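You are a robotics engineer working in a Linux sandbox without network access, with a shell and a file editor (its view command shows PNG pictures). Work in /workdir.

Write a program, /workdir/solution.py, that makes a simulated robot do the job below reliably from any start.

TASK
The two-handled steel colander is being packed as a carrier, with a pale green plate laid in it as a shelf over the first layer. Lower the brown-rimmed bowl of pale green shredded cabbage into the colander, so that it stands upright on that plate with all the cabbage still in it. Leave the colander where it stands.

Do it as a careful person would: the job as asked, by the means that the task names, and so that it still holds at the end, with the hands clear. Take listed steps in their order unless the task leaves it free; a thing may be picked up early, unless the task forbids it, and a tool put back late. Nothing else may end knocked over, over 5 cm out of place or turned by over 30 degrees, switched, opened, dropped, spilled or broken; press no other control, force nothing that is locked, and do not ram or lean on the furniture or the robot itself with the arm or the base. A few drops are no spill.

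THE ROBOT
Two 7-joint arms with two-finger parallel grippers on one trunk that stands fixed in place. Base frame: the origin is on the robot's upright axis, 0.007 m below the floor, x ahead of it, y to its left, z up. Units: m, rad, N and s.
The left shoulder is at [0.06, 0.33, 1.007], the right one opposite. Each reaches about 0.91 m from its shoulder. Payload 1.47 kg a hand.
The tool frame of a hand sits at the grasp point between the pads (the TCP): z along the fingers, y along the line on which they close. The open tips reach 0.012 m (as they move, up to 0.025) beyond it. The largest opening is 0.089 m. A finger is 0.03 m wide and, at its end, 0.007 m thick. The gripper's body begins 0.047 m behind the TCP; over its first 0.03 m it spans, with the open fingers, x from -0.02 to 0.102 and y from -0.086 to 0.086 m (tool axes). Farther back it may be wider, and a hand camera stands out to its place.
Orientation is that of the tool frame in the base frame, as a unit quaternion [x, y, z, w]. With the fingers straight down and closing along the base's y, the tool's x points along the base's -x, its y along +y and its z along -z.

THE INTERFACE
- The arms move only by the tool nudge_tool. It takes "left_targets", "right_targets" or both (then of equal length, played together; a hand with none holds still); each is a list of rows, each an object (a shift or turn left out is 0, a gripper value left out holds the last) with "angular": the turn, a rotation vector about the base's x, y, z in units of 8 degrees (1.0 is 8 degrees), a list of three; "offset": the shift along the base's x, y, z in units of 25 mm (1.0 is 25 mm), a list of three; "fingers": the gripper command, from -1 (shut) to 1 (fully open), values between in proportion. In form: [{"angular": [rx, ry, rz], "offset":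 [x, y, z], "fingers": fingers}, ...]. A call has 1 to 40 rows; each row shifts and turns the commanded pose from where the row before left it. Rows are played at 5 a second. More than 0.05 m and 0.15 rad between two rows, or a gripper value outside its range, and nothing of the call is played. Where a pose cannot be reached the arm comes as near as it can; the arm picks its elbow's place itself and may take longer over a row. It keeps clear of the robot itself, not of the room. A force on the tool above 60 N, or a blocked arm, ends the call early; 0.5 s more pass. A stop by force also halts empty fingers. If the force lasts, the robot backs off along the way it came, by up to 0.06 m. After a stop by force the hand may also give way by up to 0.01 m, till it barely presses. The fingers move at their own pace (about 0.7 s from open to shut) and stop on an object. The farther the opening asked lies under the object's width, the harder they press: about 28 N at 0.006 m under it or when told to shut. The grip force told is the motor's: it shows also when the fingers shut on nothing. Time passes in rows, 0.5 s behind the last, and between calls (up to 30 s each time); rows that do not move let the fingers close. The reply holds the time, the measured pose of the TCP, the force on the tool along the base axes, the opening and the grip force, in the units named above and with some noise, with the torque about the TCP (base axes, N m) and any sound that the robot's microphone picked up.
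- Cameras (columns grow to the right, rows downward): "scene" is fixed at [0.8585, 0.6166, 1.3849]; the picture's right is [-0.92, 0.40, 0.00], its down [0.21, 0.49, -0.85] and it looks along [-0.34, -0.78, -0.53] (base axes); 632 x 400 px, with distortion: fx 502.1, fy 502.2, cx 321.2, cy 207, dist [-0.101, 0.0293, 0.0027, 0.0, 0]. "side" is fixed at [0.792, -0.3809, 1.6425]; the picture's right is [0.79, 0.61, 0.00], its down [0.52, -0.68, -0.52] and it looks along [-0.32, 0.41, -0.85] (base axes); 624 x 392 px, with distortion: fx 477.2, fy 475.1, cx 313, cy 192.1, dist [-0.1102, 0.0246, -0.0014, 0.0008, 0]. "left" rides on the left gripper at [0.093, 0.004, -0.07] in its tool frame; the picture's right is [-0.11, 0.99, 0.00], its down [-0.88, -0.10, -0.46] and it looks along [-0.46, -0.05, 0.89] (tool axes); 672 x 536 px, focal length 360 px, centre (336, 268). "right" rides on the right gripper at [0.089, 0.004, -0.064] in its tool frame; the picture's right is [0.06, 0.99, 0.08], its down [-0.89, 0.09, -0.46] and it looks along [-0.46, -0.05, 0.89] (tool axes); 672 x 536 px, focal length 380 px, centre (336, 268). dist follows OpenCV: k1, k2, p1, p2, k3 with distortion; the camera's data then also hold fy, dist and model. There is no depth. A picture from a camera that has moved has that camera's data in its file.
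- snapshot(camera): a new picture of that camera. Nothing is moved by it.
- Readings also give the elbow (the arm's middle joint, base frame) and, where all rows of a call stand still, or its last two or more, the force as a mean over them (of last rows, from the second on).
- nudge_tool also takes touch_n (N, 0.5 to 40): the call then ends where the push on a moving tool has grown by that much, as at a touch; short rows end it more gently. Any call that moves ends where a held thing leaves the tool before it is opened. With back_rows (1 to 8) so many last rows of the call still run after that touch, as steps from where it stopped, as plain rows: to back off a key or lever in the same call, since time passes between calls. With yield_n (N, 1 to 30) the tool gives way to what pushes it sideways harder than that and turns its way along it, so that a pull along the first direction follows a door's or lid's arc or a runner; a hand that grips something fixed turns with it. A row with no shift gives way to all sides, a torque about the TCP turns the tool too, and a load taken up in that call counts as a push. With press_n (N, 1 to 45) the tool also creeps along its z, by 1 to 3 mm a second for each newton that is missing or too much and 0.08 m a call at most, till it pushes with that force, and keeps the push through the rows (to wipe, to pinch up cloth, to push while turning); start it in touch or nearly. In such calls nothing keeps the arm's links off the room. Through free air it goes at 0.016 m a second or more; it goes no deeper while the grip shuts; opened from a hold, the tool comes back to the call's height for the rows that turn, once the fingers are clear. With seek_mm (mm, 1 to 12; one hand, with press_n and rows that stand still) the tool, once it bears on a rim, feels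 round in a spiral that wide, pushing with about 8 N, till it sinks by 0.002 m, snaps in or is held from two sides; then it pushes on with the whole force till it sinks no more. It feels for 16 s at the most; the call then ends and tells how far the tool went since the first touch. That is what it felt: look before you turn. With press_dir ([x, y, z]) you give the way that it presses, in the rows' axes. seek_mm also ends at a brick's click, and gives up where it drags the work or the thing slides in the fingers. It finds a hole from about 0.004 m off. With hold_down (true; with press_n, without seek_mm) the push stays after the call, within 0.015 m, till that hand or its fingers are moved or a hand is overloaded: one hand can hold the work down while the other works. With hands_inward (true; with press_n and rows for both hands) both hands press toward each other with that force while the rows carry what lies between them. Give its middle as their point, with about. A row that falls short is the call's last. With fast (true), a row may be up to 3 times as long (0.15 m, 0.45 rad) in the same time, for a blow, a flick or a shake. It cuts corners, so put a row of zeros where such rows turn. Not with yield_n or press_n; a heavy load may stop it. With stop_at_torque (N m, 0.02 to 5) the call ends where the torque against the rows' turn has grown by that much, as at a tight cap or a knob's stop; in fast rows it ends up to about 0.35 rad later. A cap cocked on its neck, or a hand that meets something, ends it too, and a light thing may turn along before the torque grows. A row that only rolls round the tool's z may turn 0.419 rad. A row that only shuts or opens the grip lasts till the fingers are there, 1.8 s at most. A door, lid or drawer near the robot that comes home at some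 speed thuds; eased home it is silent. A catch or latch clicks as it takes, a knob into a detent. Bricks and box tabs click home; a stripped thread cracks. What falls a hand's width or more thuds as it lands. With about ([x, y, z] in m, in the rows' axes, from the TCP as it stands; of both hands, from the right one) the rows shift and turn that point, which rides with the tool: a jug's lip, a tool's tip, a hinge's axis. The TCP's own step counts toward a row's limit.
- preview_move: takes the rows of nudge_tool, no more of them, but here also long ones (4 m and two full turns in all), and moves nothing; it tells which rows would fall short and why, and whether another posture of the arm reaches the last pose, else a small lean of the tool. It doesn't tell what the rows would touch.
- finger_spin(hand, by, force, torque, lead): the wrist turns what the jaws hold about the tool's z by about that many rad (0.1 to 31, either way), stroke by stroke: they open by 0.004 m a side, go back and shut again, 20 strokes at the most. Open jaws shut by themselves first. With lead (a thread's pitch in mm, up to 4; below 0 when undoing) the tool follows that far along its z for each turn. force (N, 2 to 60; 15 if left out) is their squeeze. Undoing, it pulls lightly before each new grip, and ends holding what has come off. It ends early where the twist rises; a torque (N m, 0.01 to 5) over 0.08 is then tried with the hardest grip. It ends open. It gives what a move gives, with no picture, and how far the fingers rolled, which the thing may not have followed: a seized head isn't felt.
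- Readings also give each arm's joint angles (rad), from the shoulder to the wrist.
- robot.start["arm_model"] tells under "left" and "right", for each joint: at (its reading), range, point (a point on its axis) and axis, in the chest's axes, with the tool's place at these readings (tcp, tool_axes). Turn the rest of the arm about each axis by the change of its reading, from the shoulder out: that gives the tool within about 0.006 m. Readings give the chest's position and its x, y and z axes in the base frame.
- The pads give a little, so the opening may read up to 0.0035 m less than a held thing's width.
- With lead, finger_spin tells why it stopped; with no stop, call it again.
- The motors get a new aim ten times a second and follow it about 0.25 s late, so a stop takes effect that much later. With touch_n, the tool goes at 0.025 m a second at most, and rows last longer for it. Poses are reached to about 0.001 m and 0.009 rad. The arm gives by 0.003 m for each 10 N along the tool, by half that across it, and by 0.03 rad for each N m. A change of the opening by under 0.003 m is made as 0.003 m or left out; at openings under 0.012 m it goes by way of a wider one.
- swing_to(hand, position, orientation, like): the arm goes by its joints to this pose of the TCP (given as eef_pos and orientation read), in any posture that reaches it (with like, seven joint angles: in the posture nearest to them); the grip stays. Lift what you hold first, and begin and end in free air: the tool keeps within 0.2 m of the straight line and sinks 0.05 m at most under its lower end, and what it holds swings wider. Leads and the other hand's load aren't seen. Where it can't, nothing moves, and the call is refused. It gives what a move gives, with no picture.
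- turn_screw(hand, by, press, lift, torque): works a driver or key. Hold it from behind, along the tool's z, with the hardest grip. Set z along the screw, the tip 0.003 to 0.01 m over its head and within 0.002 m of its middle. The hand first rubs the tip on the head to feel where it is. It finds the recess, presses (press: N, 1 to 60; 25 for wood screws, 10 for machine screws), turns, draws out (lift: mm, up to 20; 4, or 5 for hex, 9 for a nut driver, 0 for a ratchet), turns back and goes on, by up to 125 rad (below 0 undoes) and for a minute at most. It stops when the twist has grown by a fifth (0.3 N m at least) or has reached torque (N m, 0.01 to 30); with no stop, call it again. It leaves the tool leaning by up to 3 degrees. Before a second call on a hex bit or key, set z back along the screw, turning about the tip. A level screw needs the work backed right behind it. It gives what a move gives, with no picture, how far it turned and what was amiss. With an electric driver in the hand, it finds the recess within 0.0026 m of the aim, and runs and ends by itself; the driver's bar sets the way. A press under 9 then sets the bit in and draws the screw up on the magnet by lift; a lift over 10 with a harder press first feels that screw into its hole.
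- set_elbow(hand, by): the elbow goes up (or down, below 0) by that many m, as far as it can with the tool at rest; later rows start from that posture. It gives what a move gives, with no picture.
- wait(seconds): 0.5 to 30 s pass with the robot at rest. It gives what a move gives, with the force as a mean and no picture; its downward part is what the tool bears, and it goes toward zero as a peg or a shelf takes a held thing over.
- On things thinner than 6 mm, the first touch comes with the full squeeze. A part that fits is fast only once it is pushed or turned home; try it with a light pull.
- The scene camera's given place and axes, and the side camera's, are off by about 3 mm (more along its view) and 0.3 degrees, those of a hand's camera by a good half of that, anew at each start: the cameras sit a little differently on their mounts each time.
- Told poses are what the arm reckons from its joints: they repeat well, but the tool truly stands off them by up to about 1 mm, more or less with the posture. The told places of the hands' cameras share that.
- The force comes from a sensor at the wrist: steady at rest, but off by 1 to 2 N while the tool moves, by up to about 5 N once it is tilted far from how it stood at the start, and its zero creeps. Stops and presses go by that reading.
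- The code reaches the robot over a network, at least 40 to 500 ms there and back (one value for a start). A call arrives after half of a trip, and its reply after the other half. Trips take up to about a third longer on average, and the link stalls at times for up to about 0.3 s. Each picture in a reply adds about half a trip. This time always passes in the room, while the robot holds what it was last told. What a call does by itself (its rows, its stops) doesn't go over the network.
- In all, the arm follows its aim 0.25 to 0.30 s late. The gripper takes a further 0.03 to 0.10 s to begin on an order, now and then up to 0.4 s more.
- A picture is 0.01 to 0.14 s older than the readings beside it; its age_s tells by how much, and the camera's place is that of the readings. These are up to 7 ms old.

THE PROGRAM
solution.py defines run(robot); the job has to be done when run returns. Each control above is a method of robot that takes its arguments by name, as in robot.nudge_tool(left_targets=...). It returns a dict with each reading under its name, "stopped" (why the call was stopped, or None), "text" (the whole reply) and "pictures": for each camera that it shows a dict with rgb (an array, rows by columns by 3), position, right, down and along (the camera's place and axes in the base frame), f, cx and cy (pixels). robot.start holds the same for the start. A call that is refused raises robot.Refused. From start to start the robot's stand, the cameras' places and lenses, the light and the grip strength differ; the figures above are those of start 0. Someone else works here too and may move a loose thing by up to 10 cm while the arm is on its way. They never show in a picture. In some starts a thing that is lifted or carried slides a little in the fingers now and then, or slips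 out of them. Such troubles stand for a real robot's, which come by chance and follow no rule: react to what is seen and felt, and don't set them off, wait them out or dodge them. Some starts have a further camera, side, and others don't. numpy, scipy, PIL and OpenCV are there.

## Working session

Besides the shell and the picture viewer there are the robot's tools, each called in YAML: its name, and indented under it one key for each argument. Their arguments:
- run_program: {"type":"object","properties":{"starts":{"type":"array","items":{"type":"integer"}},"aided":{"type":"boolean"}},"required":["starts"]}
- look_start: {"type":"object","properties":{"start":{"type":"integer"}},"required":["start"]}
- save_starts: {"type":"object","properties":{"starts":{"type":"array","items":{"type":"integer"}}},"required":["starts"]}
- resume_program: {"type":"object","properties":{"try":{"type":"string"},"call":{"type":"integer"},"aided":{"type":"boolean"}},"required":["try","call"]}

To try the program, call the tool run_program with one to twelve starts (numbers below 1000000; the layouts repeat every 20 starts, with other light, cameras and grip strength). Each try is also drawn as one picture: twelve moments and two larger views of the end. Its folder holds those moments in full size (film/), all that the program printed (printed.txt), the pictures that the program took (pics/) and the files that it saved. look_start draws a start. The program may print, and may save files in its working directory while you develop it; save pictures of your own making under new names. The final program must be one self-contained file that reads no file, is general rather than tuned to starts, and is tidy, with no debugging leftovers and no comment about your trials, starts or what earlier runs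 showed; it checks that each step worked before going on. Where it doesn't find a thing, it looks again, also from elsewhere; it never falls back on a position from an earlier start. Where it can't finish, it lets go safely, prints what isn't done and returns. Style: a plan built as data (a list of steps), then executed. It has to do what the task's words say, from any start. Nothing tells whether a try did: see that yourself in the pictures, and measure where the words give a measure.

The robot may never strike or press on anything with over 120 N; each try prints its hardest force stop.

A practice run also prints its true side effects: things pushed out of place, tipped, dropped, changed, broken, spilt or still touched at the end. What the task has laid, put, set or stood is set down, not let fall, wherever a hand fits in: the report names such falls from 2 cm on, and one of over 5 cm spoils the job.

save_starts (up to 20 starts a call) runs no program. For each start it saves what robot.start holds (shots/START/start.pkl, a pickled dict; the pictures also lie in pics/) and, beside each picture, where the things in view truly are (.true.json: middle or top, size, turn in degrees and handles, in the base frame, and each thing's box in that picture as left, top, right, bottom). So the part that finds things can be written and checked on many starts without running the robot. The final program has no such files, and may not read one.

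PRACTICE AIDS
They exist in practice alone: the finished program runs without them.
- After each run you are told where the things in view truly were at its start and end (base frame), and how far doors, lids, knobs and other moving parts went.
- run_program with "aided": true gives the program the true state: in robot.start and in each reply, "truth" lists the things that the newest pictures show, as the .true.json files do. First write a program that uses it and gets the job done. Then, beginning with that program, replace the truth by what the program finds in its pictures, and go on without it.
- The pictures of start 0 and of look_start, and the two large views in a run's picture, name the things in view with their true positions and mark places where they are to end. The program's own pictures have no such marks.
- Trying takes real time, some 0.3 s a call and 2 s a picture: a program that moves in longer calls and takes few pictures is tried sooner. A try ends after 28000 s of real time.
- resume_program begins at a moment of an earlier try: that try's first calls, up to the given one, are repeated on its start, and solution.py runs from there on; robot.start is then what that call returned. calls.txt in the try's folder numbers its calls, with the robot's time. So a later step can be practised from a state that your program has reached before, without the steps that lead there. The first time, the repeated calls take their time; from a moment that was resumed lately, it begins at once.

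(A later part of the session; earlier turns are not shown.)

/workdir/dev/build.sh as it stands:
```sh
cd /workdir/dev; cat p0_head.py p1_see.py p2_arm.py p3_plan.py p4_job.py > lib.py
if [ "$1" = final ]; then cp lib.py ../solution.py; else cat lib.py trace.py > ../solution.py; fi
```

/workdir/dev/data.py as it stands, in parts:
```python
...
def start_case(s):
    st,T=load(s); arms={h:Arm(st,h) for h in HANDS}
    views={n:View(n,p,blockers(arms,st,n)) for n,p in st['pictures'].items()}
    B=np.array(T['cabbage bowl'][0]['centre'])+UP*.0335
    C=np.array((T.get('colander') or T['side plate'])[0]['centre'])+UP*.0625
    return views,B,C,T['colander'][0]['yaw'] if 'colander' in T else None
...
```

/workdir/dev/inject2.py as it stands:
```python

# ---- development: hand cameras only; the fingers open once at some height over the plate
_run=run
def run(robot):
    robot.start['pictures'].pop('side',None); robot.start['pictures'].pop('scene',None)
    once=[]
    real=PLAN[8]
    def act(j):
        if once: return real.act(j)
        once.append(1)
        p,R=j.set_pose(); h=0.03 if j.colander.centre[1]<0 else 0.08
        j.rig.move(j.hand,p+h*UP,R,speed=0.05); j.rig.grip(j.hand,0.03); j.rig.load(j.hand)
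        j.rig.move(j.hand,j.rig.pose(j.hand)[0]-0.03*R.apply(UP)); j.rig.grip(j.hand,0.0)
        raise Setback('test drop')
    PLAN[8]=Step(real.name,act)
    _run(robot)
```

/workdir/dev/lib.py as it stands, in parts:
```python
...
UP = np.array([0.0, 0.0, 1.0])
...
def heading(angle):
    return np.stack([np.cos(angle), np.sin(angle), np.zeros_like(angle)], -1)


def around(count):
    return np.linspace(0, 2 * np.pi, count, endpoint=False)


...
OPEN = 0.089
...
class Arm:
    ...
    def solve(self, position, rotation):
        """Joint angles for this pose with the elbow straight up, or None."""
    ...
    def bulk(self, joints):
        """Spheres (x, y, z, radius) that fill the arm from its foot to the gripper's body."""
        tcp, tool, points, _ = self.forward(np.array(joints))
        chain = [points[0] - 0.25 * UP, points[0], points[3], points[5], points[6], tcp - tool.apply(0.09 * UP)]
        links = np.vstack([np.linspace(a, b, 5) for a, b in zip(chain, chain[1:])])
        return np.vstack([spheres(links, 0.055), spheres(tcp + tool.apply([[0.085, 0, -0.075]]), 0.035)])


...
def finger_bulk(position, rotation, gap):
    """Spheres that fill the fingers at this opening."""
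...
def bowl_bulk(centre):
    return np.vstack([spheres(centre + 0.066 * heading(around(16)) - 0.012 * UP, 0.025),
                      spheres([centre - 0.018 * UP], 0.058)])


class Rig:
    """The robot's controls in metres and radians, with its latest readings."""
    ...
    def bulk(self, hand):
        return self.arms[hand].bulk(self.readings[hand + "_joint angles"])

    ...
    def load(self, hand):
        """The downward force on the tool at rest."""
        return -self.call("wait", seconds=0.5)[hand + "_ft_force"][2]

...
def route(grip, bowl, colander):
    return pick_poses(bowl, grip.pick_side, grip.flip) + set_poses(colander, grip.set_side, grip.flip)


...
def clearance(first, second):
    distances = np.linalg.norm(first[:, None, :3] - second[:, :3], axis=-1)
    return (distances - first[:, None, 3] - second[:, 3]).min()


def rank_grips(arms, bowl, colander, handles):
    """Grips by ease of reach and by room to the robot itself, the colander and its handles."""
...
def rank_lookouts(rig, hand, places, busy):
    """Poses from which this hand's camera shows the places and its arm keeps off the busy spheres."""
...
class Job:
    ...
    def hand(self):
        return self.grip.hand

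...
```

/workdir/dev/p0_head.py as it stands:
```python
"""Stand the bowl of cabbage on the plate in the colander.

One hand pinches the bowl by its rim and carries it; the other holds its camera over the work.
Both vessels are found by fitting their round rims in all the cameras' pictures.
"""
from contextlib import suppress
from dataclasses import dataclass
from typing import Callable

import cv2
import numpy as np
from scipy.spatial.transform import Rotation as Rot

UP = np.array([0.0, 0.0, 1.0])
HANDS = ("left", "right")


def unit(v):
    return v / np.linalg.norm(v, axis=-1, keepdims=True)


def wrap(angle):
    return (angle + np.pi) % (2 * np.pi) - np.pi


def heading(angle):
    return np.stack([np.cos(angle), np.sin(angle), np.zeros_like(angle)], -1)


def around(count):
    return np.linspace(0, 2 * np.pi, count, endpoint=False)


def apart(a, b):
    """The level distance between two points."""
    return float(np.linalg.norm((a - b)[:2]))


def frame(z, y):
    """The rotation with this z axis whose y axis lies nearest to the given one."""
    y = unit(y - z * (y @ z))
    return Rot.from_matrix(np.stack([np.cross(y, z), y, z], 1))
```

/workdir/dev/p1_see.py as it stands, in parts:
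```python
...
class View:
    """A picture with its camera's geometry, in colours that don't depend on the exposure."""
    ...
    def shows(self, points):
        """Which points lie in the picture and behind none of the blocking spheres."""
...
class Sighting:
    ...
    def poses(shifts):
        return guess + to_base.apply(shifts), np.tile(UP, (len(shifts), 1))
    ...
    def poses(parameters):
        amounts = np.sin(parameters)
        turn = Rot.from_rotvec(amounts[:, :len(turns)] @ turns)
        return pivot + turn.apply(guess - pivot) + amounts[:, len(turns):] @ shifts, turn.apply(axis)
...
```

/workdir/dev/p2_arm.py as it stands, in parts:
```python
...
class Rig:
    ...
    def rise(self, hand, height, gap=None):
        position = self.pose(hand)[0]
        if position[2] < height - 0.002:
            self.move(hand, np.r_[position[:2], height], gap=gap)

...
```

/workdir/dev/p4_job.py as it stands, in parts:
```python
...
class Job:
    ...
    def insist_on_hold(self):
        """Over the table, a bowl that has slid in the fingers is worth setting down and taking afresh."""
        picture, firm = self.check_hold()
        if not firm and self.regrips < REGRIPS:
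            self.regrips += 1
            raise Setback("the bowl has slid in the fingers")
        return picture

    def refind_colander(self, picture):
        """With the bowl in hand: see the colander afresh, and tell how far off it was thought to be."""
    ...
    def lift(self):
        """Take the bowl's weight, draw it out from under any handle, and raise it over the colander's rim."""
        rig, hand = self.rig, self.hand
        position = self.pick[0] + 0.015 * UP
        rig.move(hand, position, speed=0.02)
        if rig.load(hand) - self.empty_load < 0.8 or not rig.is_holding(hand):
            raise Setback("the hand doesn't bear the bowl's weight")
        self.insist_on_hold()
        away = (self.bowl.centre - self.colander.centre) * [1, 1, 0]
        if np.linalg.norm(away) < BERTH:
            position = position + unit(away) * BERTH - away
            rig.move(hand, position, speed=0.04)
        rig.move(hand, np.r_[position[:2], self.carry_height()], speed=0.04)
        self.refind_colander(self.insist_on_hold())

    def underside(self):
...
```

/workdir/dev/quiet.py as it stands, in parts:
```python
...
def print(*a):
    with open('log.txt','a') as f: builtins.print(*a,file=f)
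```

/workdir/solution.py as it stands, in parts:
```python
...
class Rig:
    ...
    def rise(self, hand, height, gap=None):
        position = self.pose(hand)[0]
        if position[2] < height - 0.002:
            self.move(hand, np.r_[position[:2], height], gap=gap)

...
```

View /tmp/m.png

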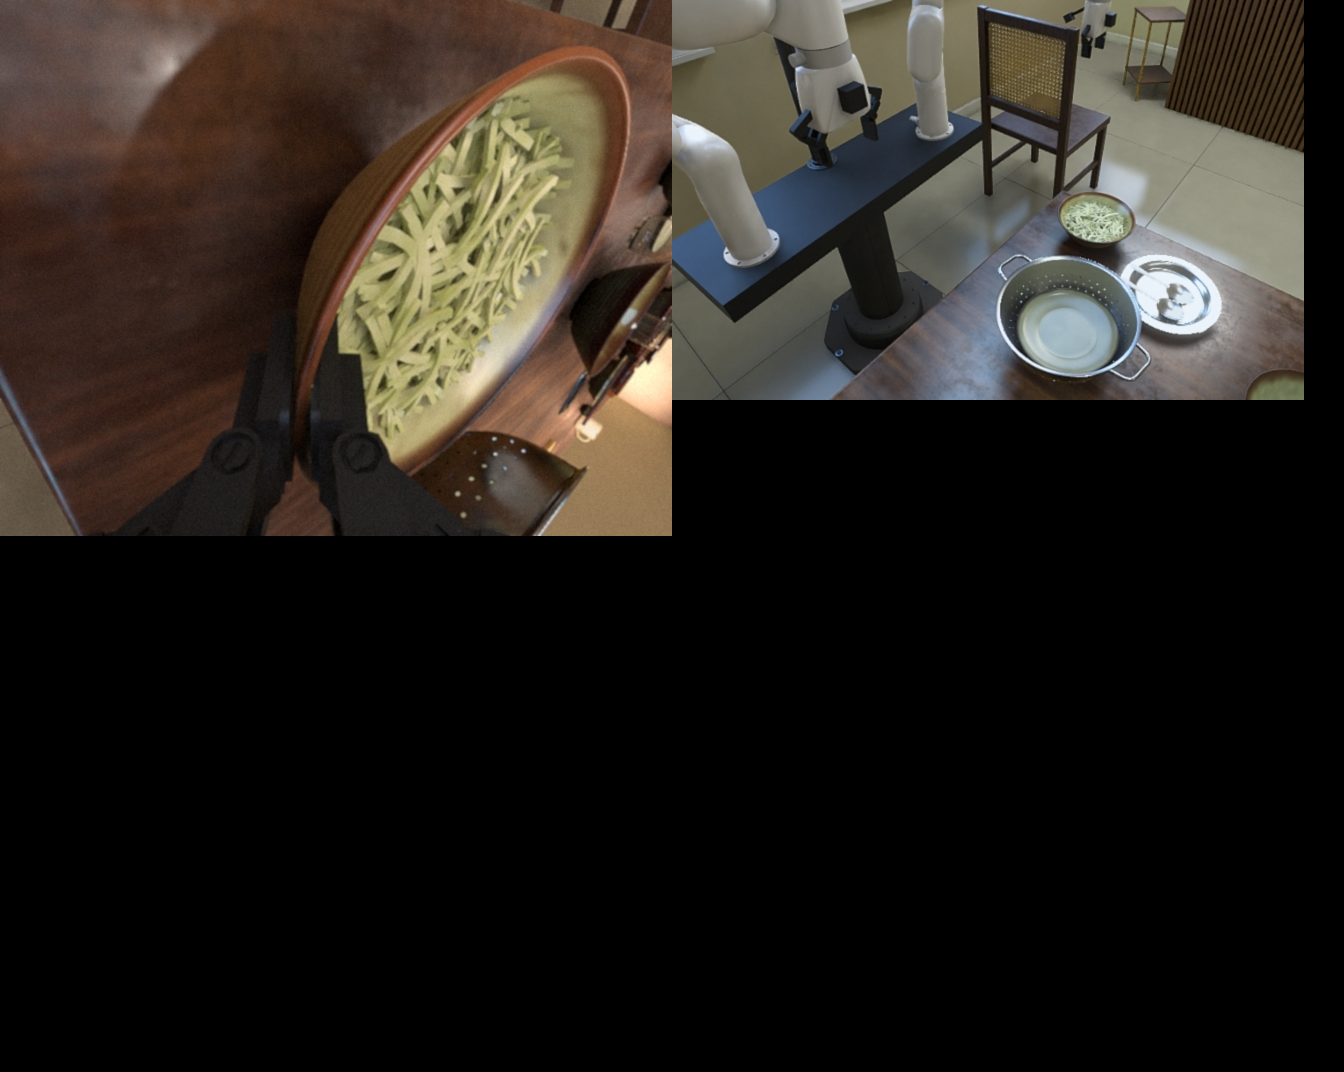

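```bash
cd /workdir && python3 - <<'EOF'
from PIL import Image
ims=[Image.open('runs/015_start12/pics/'+f) for f in ('036_right.png','037_left.png')]
W=Image.new('RGB',(672*2,536))
for i,im in enumerate(ims): W.paste(im,((i%2)*672,(i//2)*536))
W.resize((1008,402)).save('/tmp/m.png')
EOF
```

```text
(no output)
```

View /tmp/m.png

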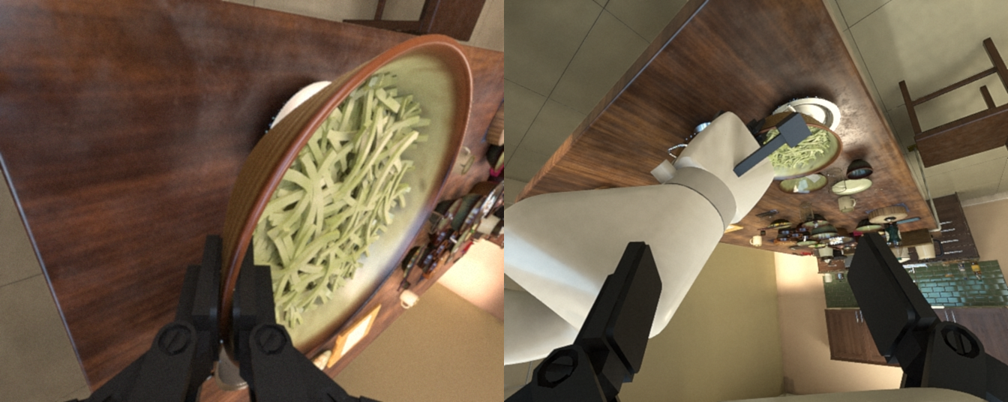

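```bash
cd /workdir && cat dev/t10.py; ls shots/12; python3 -c "
import json;print(json.dumps(json.load(open('shots/12/pics/000_scene.true.json')))[:700])"
```

```text
from data import *
from multiprocessing import Pool
def one(s):
    st,T=load(s); arms={h:Arm(st,h) for h in HANDS}; V,B,C,yaw=start_case(s); rng=np.random.default_rng(s); out=[]
    hb=np.radians(yaw if yaw is not None else 90)
    for dB,dC in (([-.08,0,0],[0,0,0]),(unit((C-B)*[1,1,0])*.1,[0,0,0]),([0,0,0],[.1,0,0]),([0,0,0],[0.07,-.07,0]),([0,0,0],unit((B-C)*[1,1,0])*.1)):
        b,c=B+dB,C+dC; G=rank_grips(arms,b,c,hb)
        if not G: out.append('NONE'); continue
        g=G[0]; qs=[arms[g.hand].solve(*p) for p in route(g,b,c)]
        out.append('%s%+d %3d>%3d h%2d s%.1f'%(g.hand[0],g.flip,*np.degrees([g.pick_side,g.set_side]).round(),np.degrees(abs(wrap(2*(g.set_side-hb))))/2,sum(map(strain,qs))))
    return '%2d B%.2f C%.2f '%(s,B[0],C[0])+' | '.join(out)
if __name__=='__main__':
    print([s for s in range(60) if 'side' not in load(s)[0]['pictures']])
    print('\n'.join(Pool(2).map(one,[3,5,6,8,9,11,12,14,28,31,40,47])))
pics
start.pkl
{"time_s": 0.0, "things": [{"name": "cabbage bowl", "centre": [0.723, 0.146, 0.8], "size": [0.176, 0.176, 0.067], "yaw": -8.0, "tilt": 0, "foot_top_z": [0.767, 0.834], "box": [385, 191, 464, 248]}, {"name": "side plate", "centre": [0.81, -0.155, 0.828], "size": [0.179, 0.179, 0.019], "yaw": -71.0, "tilt": 0, "foot_top_z": [0.819, 0.838], "box": [345, 287, 448, 374]}]}
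```

```bash
cd /workdir/dev && cat data.py && cat > t11.py <<'EOF'
from data import *
from multiprocessing import Pool
import sys
class Fake:
    def __init__(s,st): s.start=st
def one(s):
    st,T=load(s); rig=Rig(Fake(st)); V,B,C,yaw=start_case(s)
    hb=np.radians(yaw if yaw is not None else 90)
    g=rank_grips(rig.arms,B,C,hb)[0]; arm=rig.arms[g.hand]; poses=route(g,B,C)
    bulks=[arm.bulk(arm.solve(*p)) for p in poses]
    pos,rot=rank_lookouts(rig,g.other,[B,C],np.vstack(bulks))[0]
    off,axes,field=rig.mounts[g.other]
    ob=rig.arms[g.other].bulk(rig.arms[g.other].solve(pos,rot))
    M=(rot*axes).as_matrix()
    pic=dict(st['pictures'][g.other]); pic.update(position=pos+rot.apply(off),right=M[:,0],down=M[:,1],along=M[:,2])
    rim=C+.12*heading(around(72)); brim=B+.0885*heading(around(72)); out=[]
    for k,carried in ((0,None),(1,B+.17*UP),(2,C+.112*UP)):
        bl=np.vstack([bulks[k],finger_bulk(*poses[k],0.005),finger_bulk(pos,rot,OPEN)]+([bowl_bulk(carried)] if k else []))
        r=rim if k else brim
        out.append('%.2f/%.2f'%(View('x',pic,bl).shows(r).mean(),View('s',st['pictures']['scene'],np.vstack([bl,ob])).shows(r).mean()))
    return '%2d B%s C%s %s%+d eye %s clr %.2f '%(s,B[:2].round(2),C[:2].round(2),g.hand[0],g.flip,pic['position'][:2].round(2),clearance(ob[10:],np.vstack(bulks)))+' '.join(out)
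if __name__=='__main__':
    print('\n'.join(Pool(2).map(one,range(int(sys.argv[1]),int(sys.argv[2])))))
EOF
python3 t11.py 0 40
```

```text
from common import load, pickle, glob, np, montage, crop, cv2
import lib
from lib import *
def blockers(arms,st,name,held=None):
    b=[arms[h].bulk(st[h+'_joint angles']) for h in HANDS if h!=name]
    b+=[finger_bulk(np.array(st[h+'_eef_pos']),Rot.from_quat(st[h+'_orientation']),st[h+'_finger_gap']) for h in HANDS]
    if held is not None: b.append(bowl_bulk(held))
    return np.vstack(b)
def start_case(s):
    st,T=load(s); arms={h:Arm(st,h) for h in HANDS}
    views={n:View(n,p,blockers(arms,st,n)) for n,p in st['pictures'].items()}
    B=np.array(T['cabbage bowl'][0]['centre'])+UP*.0335
    C=np.array((T.get('colander') or T['side plate'])[0]['centre'])+UP*.0625
    return views,B,C,T['colander'][0]['yaw'] if 'colander' in T else None
def run_case(d,tag):
    st0,_=load(0); arms={h:Arm(st0,h) for h in HANDS}; views={}; things={}
    for f in glob.glob(f'{d}/[abj]_*.pkl'):
        things.update({t['name']:t for t in pickle.load(open(f,'rb'))[1]})
    fs=[(f.split('_')[-1][:-4],pickle.load(open(f,'rb'))) for f in sorted(glob.glob(f'{d}/{tag}_*.pkl'))]
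    for n,(p,T,st) in fs: things.update({t['name']:t for t in T})
    B=np.array(things['cabbage bowl']['centre'])+UP*.0335; C=np.array(things['colander']['centre'])+UP*.0625
    for n,(p,T,st) in fs: views[n]=View(n,p,blockers(arms,st,n,B if tag in 'fgh' else None))
    return views,B,C,things['colander']['yaw'],st,things
 0 B[ 0.41 -0.07] C[0.72 0.05] l+1 eye [ 0.56 -0.26] clr 0.13 0.90/0.92 1.00/1.00 0.62/0.71
 1 B[ 0.41 -0.07] C[0.72 0.06] l+1 eye [ 0.56 -0.25] clr 0.13 0.90/0.93 1.00/1.00 0.62/0.68
 2 B[ 0.43 -0.06] C[0.73 0.07] l+1 eye [ 0.58 -0.24] clr 0.13 0.82/0.93 1.00/0.83 0.61/0.50
 3 B[ 0.33 -0.03] C[0.62 0.08] r-1 eye [0.48 0.43] clr 0.15 0.82/0.90 1.00/1.00 0.64/0.75
 4 B[ 0.38 -0.07] C[0.67 0.07] l+1 eye [ 0.52 -0.25] clr 0.14 0.90/0.85 1.00/1.00 0.60/0.69
 5 B[ 0.31 -0.05] C[0.63 0.06] r-1 eye [0.47 0.41] clr 0.15 0.65/0.88 1.00/1.00 0.64/0.69
 6 B[0.31 0.  ] C[0.62 0.13] l+1 eye [ 0.36 -0.33] clr 0.13 0.68/0.92 1.00/1.00 0.75/0.67
 7 B[ 0.4  -0.02] C[0.72 0.06] l+1 eye [ 0.47 -0.3 ] clr 0.19 0.86/0.88 1.00/1.00 0.68/0.78
 8 B[0.5  0.07] C[ 0.82 -0.06] r-1 eye [0.58 0.32] clr 0.18 0.86/0.92 1.00/1.00 0.71/0.69
 9 B[ 0.48 -0.08] C[0.78 0.05] l+1 eye [ 0.55 -0.33] clr 0.18 0.86/0.93 1.00/1.00 0.69/0.69
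10 B[ 0.39 -0.05] C[0.7  0.08] l+1 eye [ 0.54 -0.23] clr 0.13 0.90/0.65 1.00/1.00 0.62/0.57
11 B[ 0.54 -0.08] C[0.83 0.08] l+1 eye [ 0.6  -0.32] clr 0.17 0.57/0.85 1.00/1.00 0.74/0.81
12 B[0.72 0.15] C[ 0.81 -0.16] r-1 eye [0.41 0.35] clr 0.14 0.61/0.89 0.00/1.00 0.86/0.68
13 B[ 0.38 -0.07] C[0.68 0.07] l+1 eye [ 0.53 -0.25] clr 0.13 0.90/0.92 1.00/1.00 0.61/0.68
14 B[ 0.33 -0.11] C[ 0.66 -0.03] r-1 eye [0.6  0.33] clr 0.13 0.82/0.93 1.00/1.00 0.60/0.69
15 B[ 0.48 -0.08] C[0.78 0.07] l+1 eye [ 0.54 -0.32] clr 0.18 0.86/0.90 1.00/1.00 0.74/0.62
16 B[ 0.33 -0.12] C[0.64 0.  ] r-1 eye [0.48 0.35] clr 0.15 0.74/0.90 1.00/1.00 0.62/0.65
17 B[ 0.44 -0.08] C[0.72 0.08] l+1 eye [ 0.58 -0.33] clr 0.15 0.89/0.93 1.00/1.00 0.69/0.67
18 B[ 0.34 -0.1 ] C[0.65 0.01] r-1 eye [0.49 0.37] clr 0.15 0.74/0.92 1.00/1.00 0.62/0.68
19 B[ 0.45 -0.08] C[0.73 0.07] l+1 eye [ 0.59 -0.26] clr 0.14 0.72/0.68 1.00/1.00 0.61/0.56
20 B[ 0.41 -0.07] C[0.72 0.05] l+1 eye [ 0.56 -0.26] clr 0.13 0.90/0.78 1.00/1.00 0.61/0.68
21 B[ 0.41 -0.07] C[0.72 0.06] l+1 eye [ 0.56 -0.25] clr 0.14 0.79/0.93 1.00/1.00 0.62/0.72
22 B[ 0.43 -0.06] C[0.72 0.07] l+1 eye [ 0.58 -0.24] clr 0.14 0.90/0.92 1.00/1.00 0.60/0.72
23 B[ 0.33 -0.03] C[0.62 0.08] r-1 eye [0.48 0.43] clr 0.16 0.82/0.86 1.00/1.00 0.64/0.68
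24 B[ 0.38 -0.07] C[0.67 0.07] l+1 eye [ 0.52 -0.25] clr 0.14 0.90/0.93 1.00/1.00 0.61/0.74
25 B[ 0.31 -0.05] C[0.63 0.06] r-1 eye [0.47 0.41] clr 0.16 0.65/0.89 1.00/1.00 0.64/0.71
26 B[0.31 0.  ] C[0.62 0.13] l+1 eye [ 0.47 -0.34] clr 0.12 0.72/0.92 1.00/1.00 0.78/0.75
27 B[ 0.4  -0.02] C[0.72 0.06] l+1 eye [ 0.56 -0.31] clr 0.19 0.89/0.93 1.00/1.00 0.67/0.67
28 B[0.5  0.07] C[ 0.82 -0.06] r-1 eye [0.58 0.32] clr 0.18 0.86/0.93 1.00/0.82 0.71/0.47
29 B[ 0.48 -0.08] C[0.78 0.05] l+1 eye [ 0.63 -0.34] clr 0.15 0.89/0.93 1.00/1.00 0.67/0.68
30 B[ 0.39 -0.05] C[0.7  0.08] l+1 eye [ 0.54 -0.23] clr 0.13 0.90/0.93 1.00/1.00 0.62/0.67
31 B[0.64 0.15] C[ 0.8  -0.13] r-1 eye [0.47 0.44] clr 0.19 0.78/0.92 0.62/1.00 0.88/0.67
32 B[0.72 0.15] C[ 0.81 -0.16] r-1 eye [0.51 0.43] clr 0.18 0.74/0.92 0.28/0.81 0.88/0.88
33 B[ 0.38 -0.07] C[0.68 0.07] l+1 eye [ 0.53 -0.25] clr 0.14 0.90/0.93 1.00/1.00 0.61/0.67
34 B[ 0.33 -0.11] C[ 0.66 -0.03] r-1 eye [0.6  0.33] clr 0.13 0.82/0.83 1.00/1.00 0.60/0.64
35 B[ 0.48 -0.08] C[0.78 0.07] l+1 eye [ 0.56 -0.25] clr 0.14 0.58/0.89 1.00/1.00 0.62/0.72
36 B[ 0.33 -0.12] C[0.64 0.  ] r-1 eye [0.48 0.35] clr 0.14 0.74/0.93 1.00/1.00 0.62/0.67
37 B[ 0.44 -0.08] C[0.72 0.08] l+1 eye [ 0.58 -0.25] clr 0.13 0.90/0.86 1.00/0.60 0.62/0.44
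38 B[ 0.34 -0.1 ] C[0.64 0.01] r-1 eye [0.49 0.37] clr 0.15 0.74/0.90 1.00/1.00 0.62/0.65
39 B[ 0.45 -0.08] C[0.74 0.07] l+1 eye [ 0.59 -0.34] clr 0.16 0.89/0.68 1.00/0.86 0.68/0.83
```

```bash
cd /workdir && python3 - <<'EOF'
p='dev/p4_job.py'
s=open(p).read()
s=s.replace('''        self.refind_colander(self.insist_on_hold())
''','''        picture = self.insist_on_hold()
        with suppress(Setback):     # the arm may hide the colander till the bowl is over it
            self.refind_colander(picture)
''')
open(p,'w').write(s)
EOF
sh dev/build.sh && cat dev/inject2.py >> solution.py && python3 -c "import solution"
```

```text
(no output)
```

run_program:
  starts: [12]
  aided: true

```text
start 12: the program ran to its end; ended at 64 s after 43 calls; force stops 0; side effects: cabbage bowl was let fall 3 cm into its place; picture: runs/016_start12/film.png
truly, at the start (base frame, m): cabbage bowl middle [0.723, 0.146, 0.8], turned -8.0 degrees; side plate middle [0.81, -0.155, 0.828], turned -71.0 degrees
truly, at the end (base frame, m): cabbage bowl middle [0.818, -0.153, 0.858], turned 21.0 degrees; side plate middle [0.811, -0.154, 0.828], turned -71.0 degrees; shredded cabbage middle [0.793, -0.191, 0.855], turned 22.0 degrees; shredded cabbage middle [0.774, -0.141, 0.855], turned 19.0 degrees; shredded cabbage middle [0.824, -0.196, 0.857], turned 22.0 degrees; shredded cabbage middle [0.821, -0.151, 0.857], turned 21.0 degrees; shredded cabbage middle [0.794, -0.116, 0.857], turned 19.0 degrees; shredded cabbage middle [0.863, -0.175, 0.858], turned 21.0 degrees; shredded cabbage middle [0.838, -0.106, 0.858], turned 19.0 degrees; shredded cabbage middle [0.86, -0.137, 0.858], turned 21.0 degrees; colander middle [0.806, -0.157, 0.829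], turned -14.0 degrees; serving spoon middle [0.902, 0.033, 0.783], turned -6.0 degrees; steel plate middle [0.93, 0.068, 0.781], turned 37.0 degrees; steel plate middle [0.93, 0.068, 0.777], turned 37.0 degrees; serving spoon middle [0.907, 0.081, 0.783], turned -5.0 degrees
Couldn't lower the bowl onto the plate: test drop.
The bowl of cabbage stands on the plate in the colander.
```

```bash
cd /workdir && sh dev/build.sh final && python3 - <<'EOF'
import ast,re,collections
src=open('solution.py').read()
t=ast.parse(src)
defs=set()
for n in ast.walk(t):
    if isinstance(n,(ast.FunctionDef,ast.ClassDef)): defs.add(n.name)
    if isinstance(n,ast.Name) and isinstance(n.ctx,ast.Store): defs.add(n.id)
    if isinstance(n,ast.Attribute) and isinstance(n.ctx,ast.Store): defs.add(n.attr)
    if isinstance(n,ast.arg): defs.add(n.arg)
used={n.id for n in ast.walk(t) if isinstance(n,ast.Name) and isinstance(n.ctx,ast.Load)}|{n.attr for n in ast.walk(t) if isinstance(n,ast.Attribute) and isinstance(n.ctx,ast.Load)}
print('unused',defs-used)
print('lines',src.count('\n'),'longest',max(map(len,src.split('\n'))))
print([l for l in src.split('\n') if re.search(r'truth|open\(|pickle|imwrite|\btry\b(?!:)|trial|start \d',l)])
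print([l for l in src.split('\n') if 'rise(' in l])
EOF
```

```text
unused {'__init__', '_'}
lines 1051 longest 117
['        trials = random.multivariate_normal(mean, scatter, len(spread) * (140 if stage == 0 else 55))', '        scores = rim_match(view, vessel, *poses(trials), blur)[:, shown].mean(1)', '        best = trials[np.argsort(scores)[-5 * len(spread):]]']
['    def rise(self, hand, height, gap=None):', '                self.rig.rise(hand, height + TRAVEL)', '                rig.rise(hand, bowl[2] - BOWL.height + TRAVEL)', '                self.rig.rise(self.hand, self.carry_height())', '        rig.rise(hand, self.colander.centre[2] + 0.14)', '            rig.rise(hand, self.carry_height())']
```

```bash
cd /workdir && sed -i 's/def rise(self, hand, height, gap=None)/def rise(self, hand, height)/; s/self.move(hand, np.r_\[position\[:2\], height\], gap=gap)/self.move(hand, np.r_[position[:2], height])/' dev/p2_arm.py && sed -i 's/\btrials\b/draws/g' dev/p1_see.py && sh dev/build.sh final && python3 -c "import solution" && grep -n "def rise" -A4 solution.py && tail -18 solution.py
```

```text
535:    def rise(self, hand, height):
536-        position = self.pose(hand)[0]
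537-        if position[2] < height - 0.002:
538-            self.move(hand, np.r_[position[:2], height])
539-
    Step("check the result", Job.verify, handling=False),
]


def run(robot):
    job = Job(robot)
    for _ in range(ATTEMPTS):
        try:
            for step in PLAN:
                if not (step.handling and job.is_packed()):
                    step.act(job)
        except Setback as setback:
            print(f"Couldn't {step.name}: {setback}.")
            job.recover(setback)
        else:
            print("The bowl of cabbage stands on the plate in the colander.")
            return
    print("Not done: " + "; ".join(left.name for left in PLAN[PLAN.index(step):]) + ".")
```

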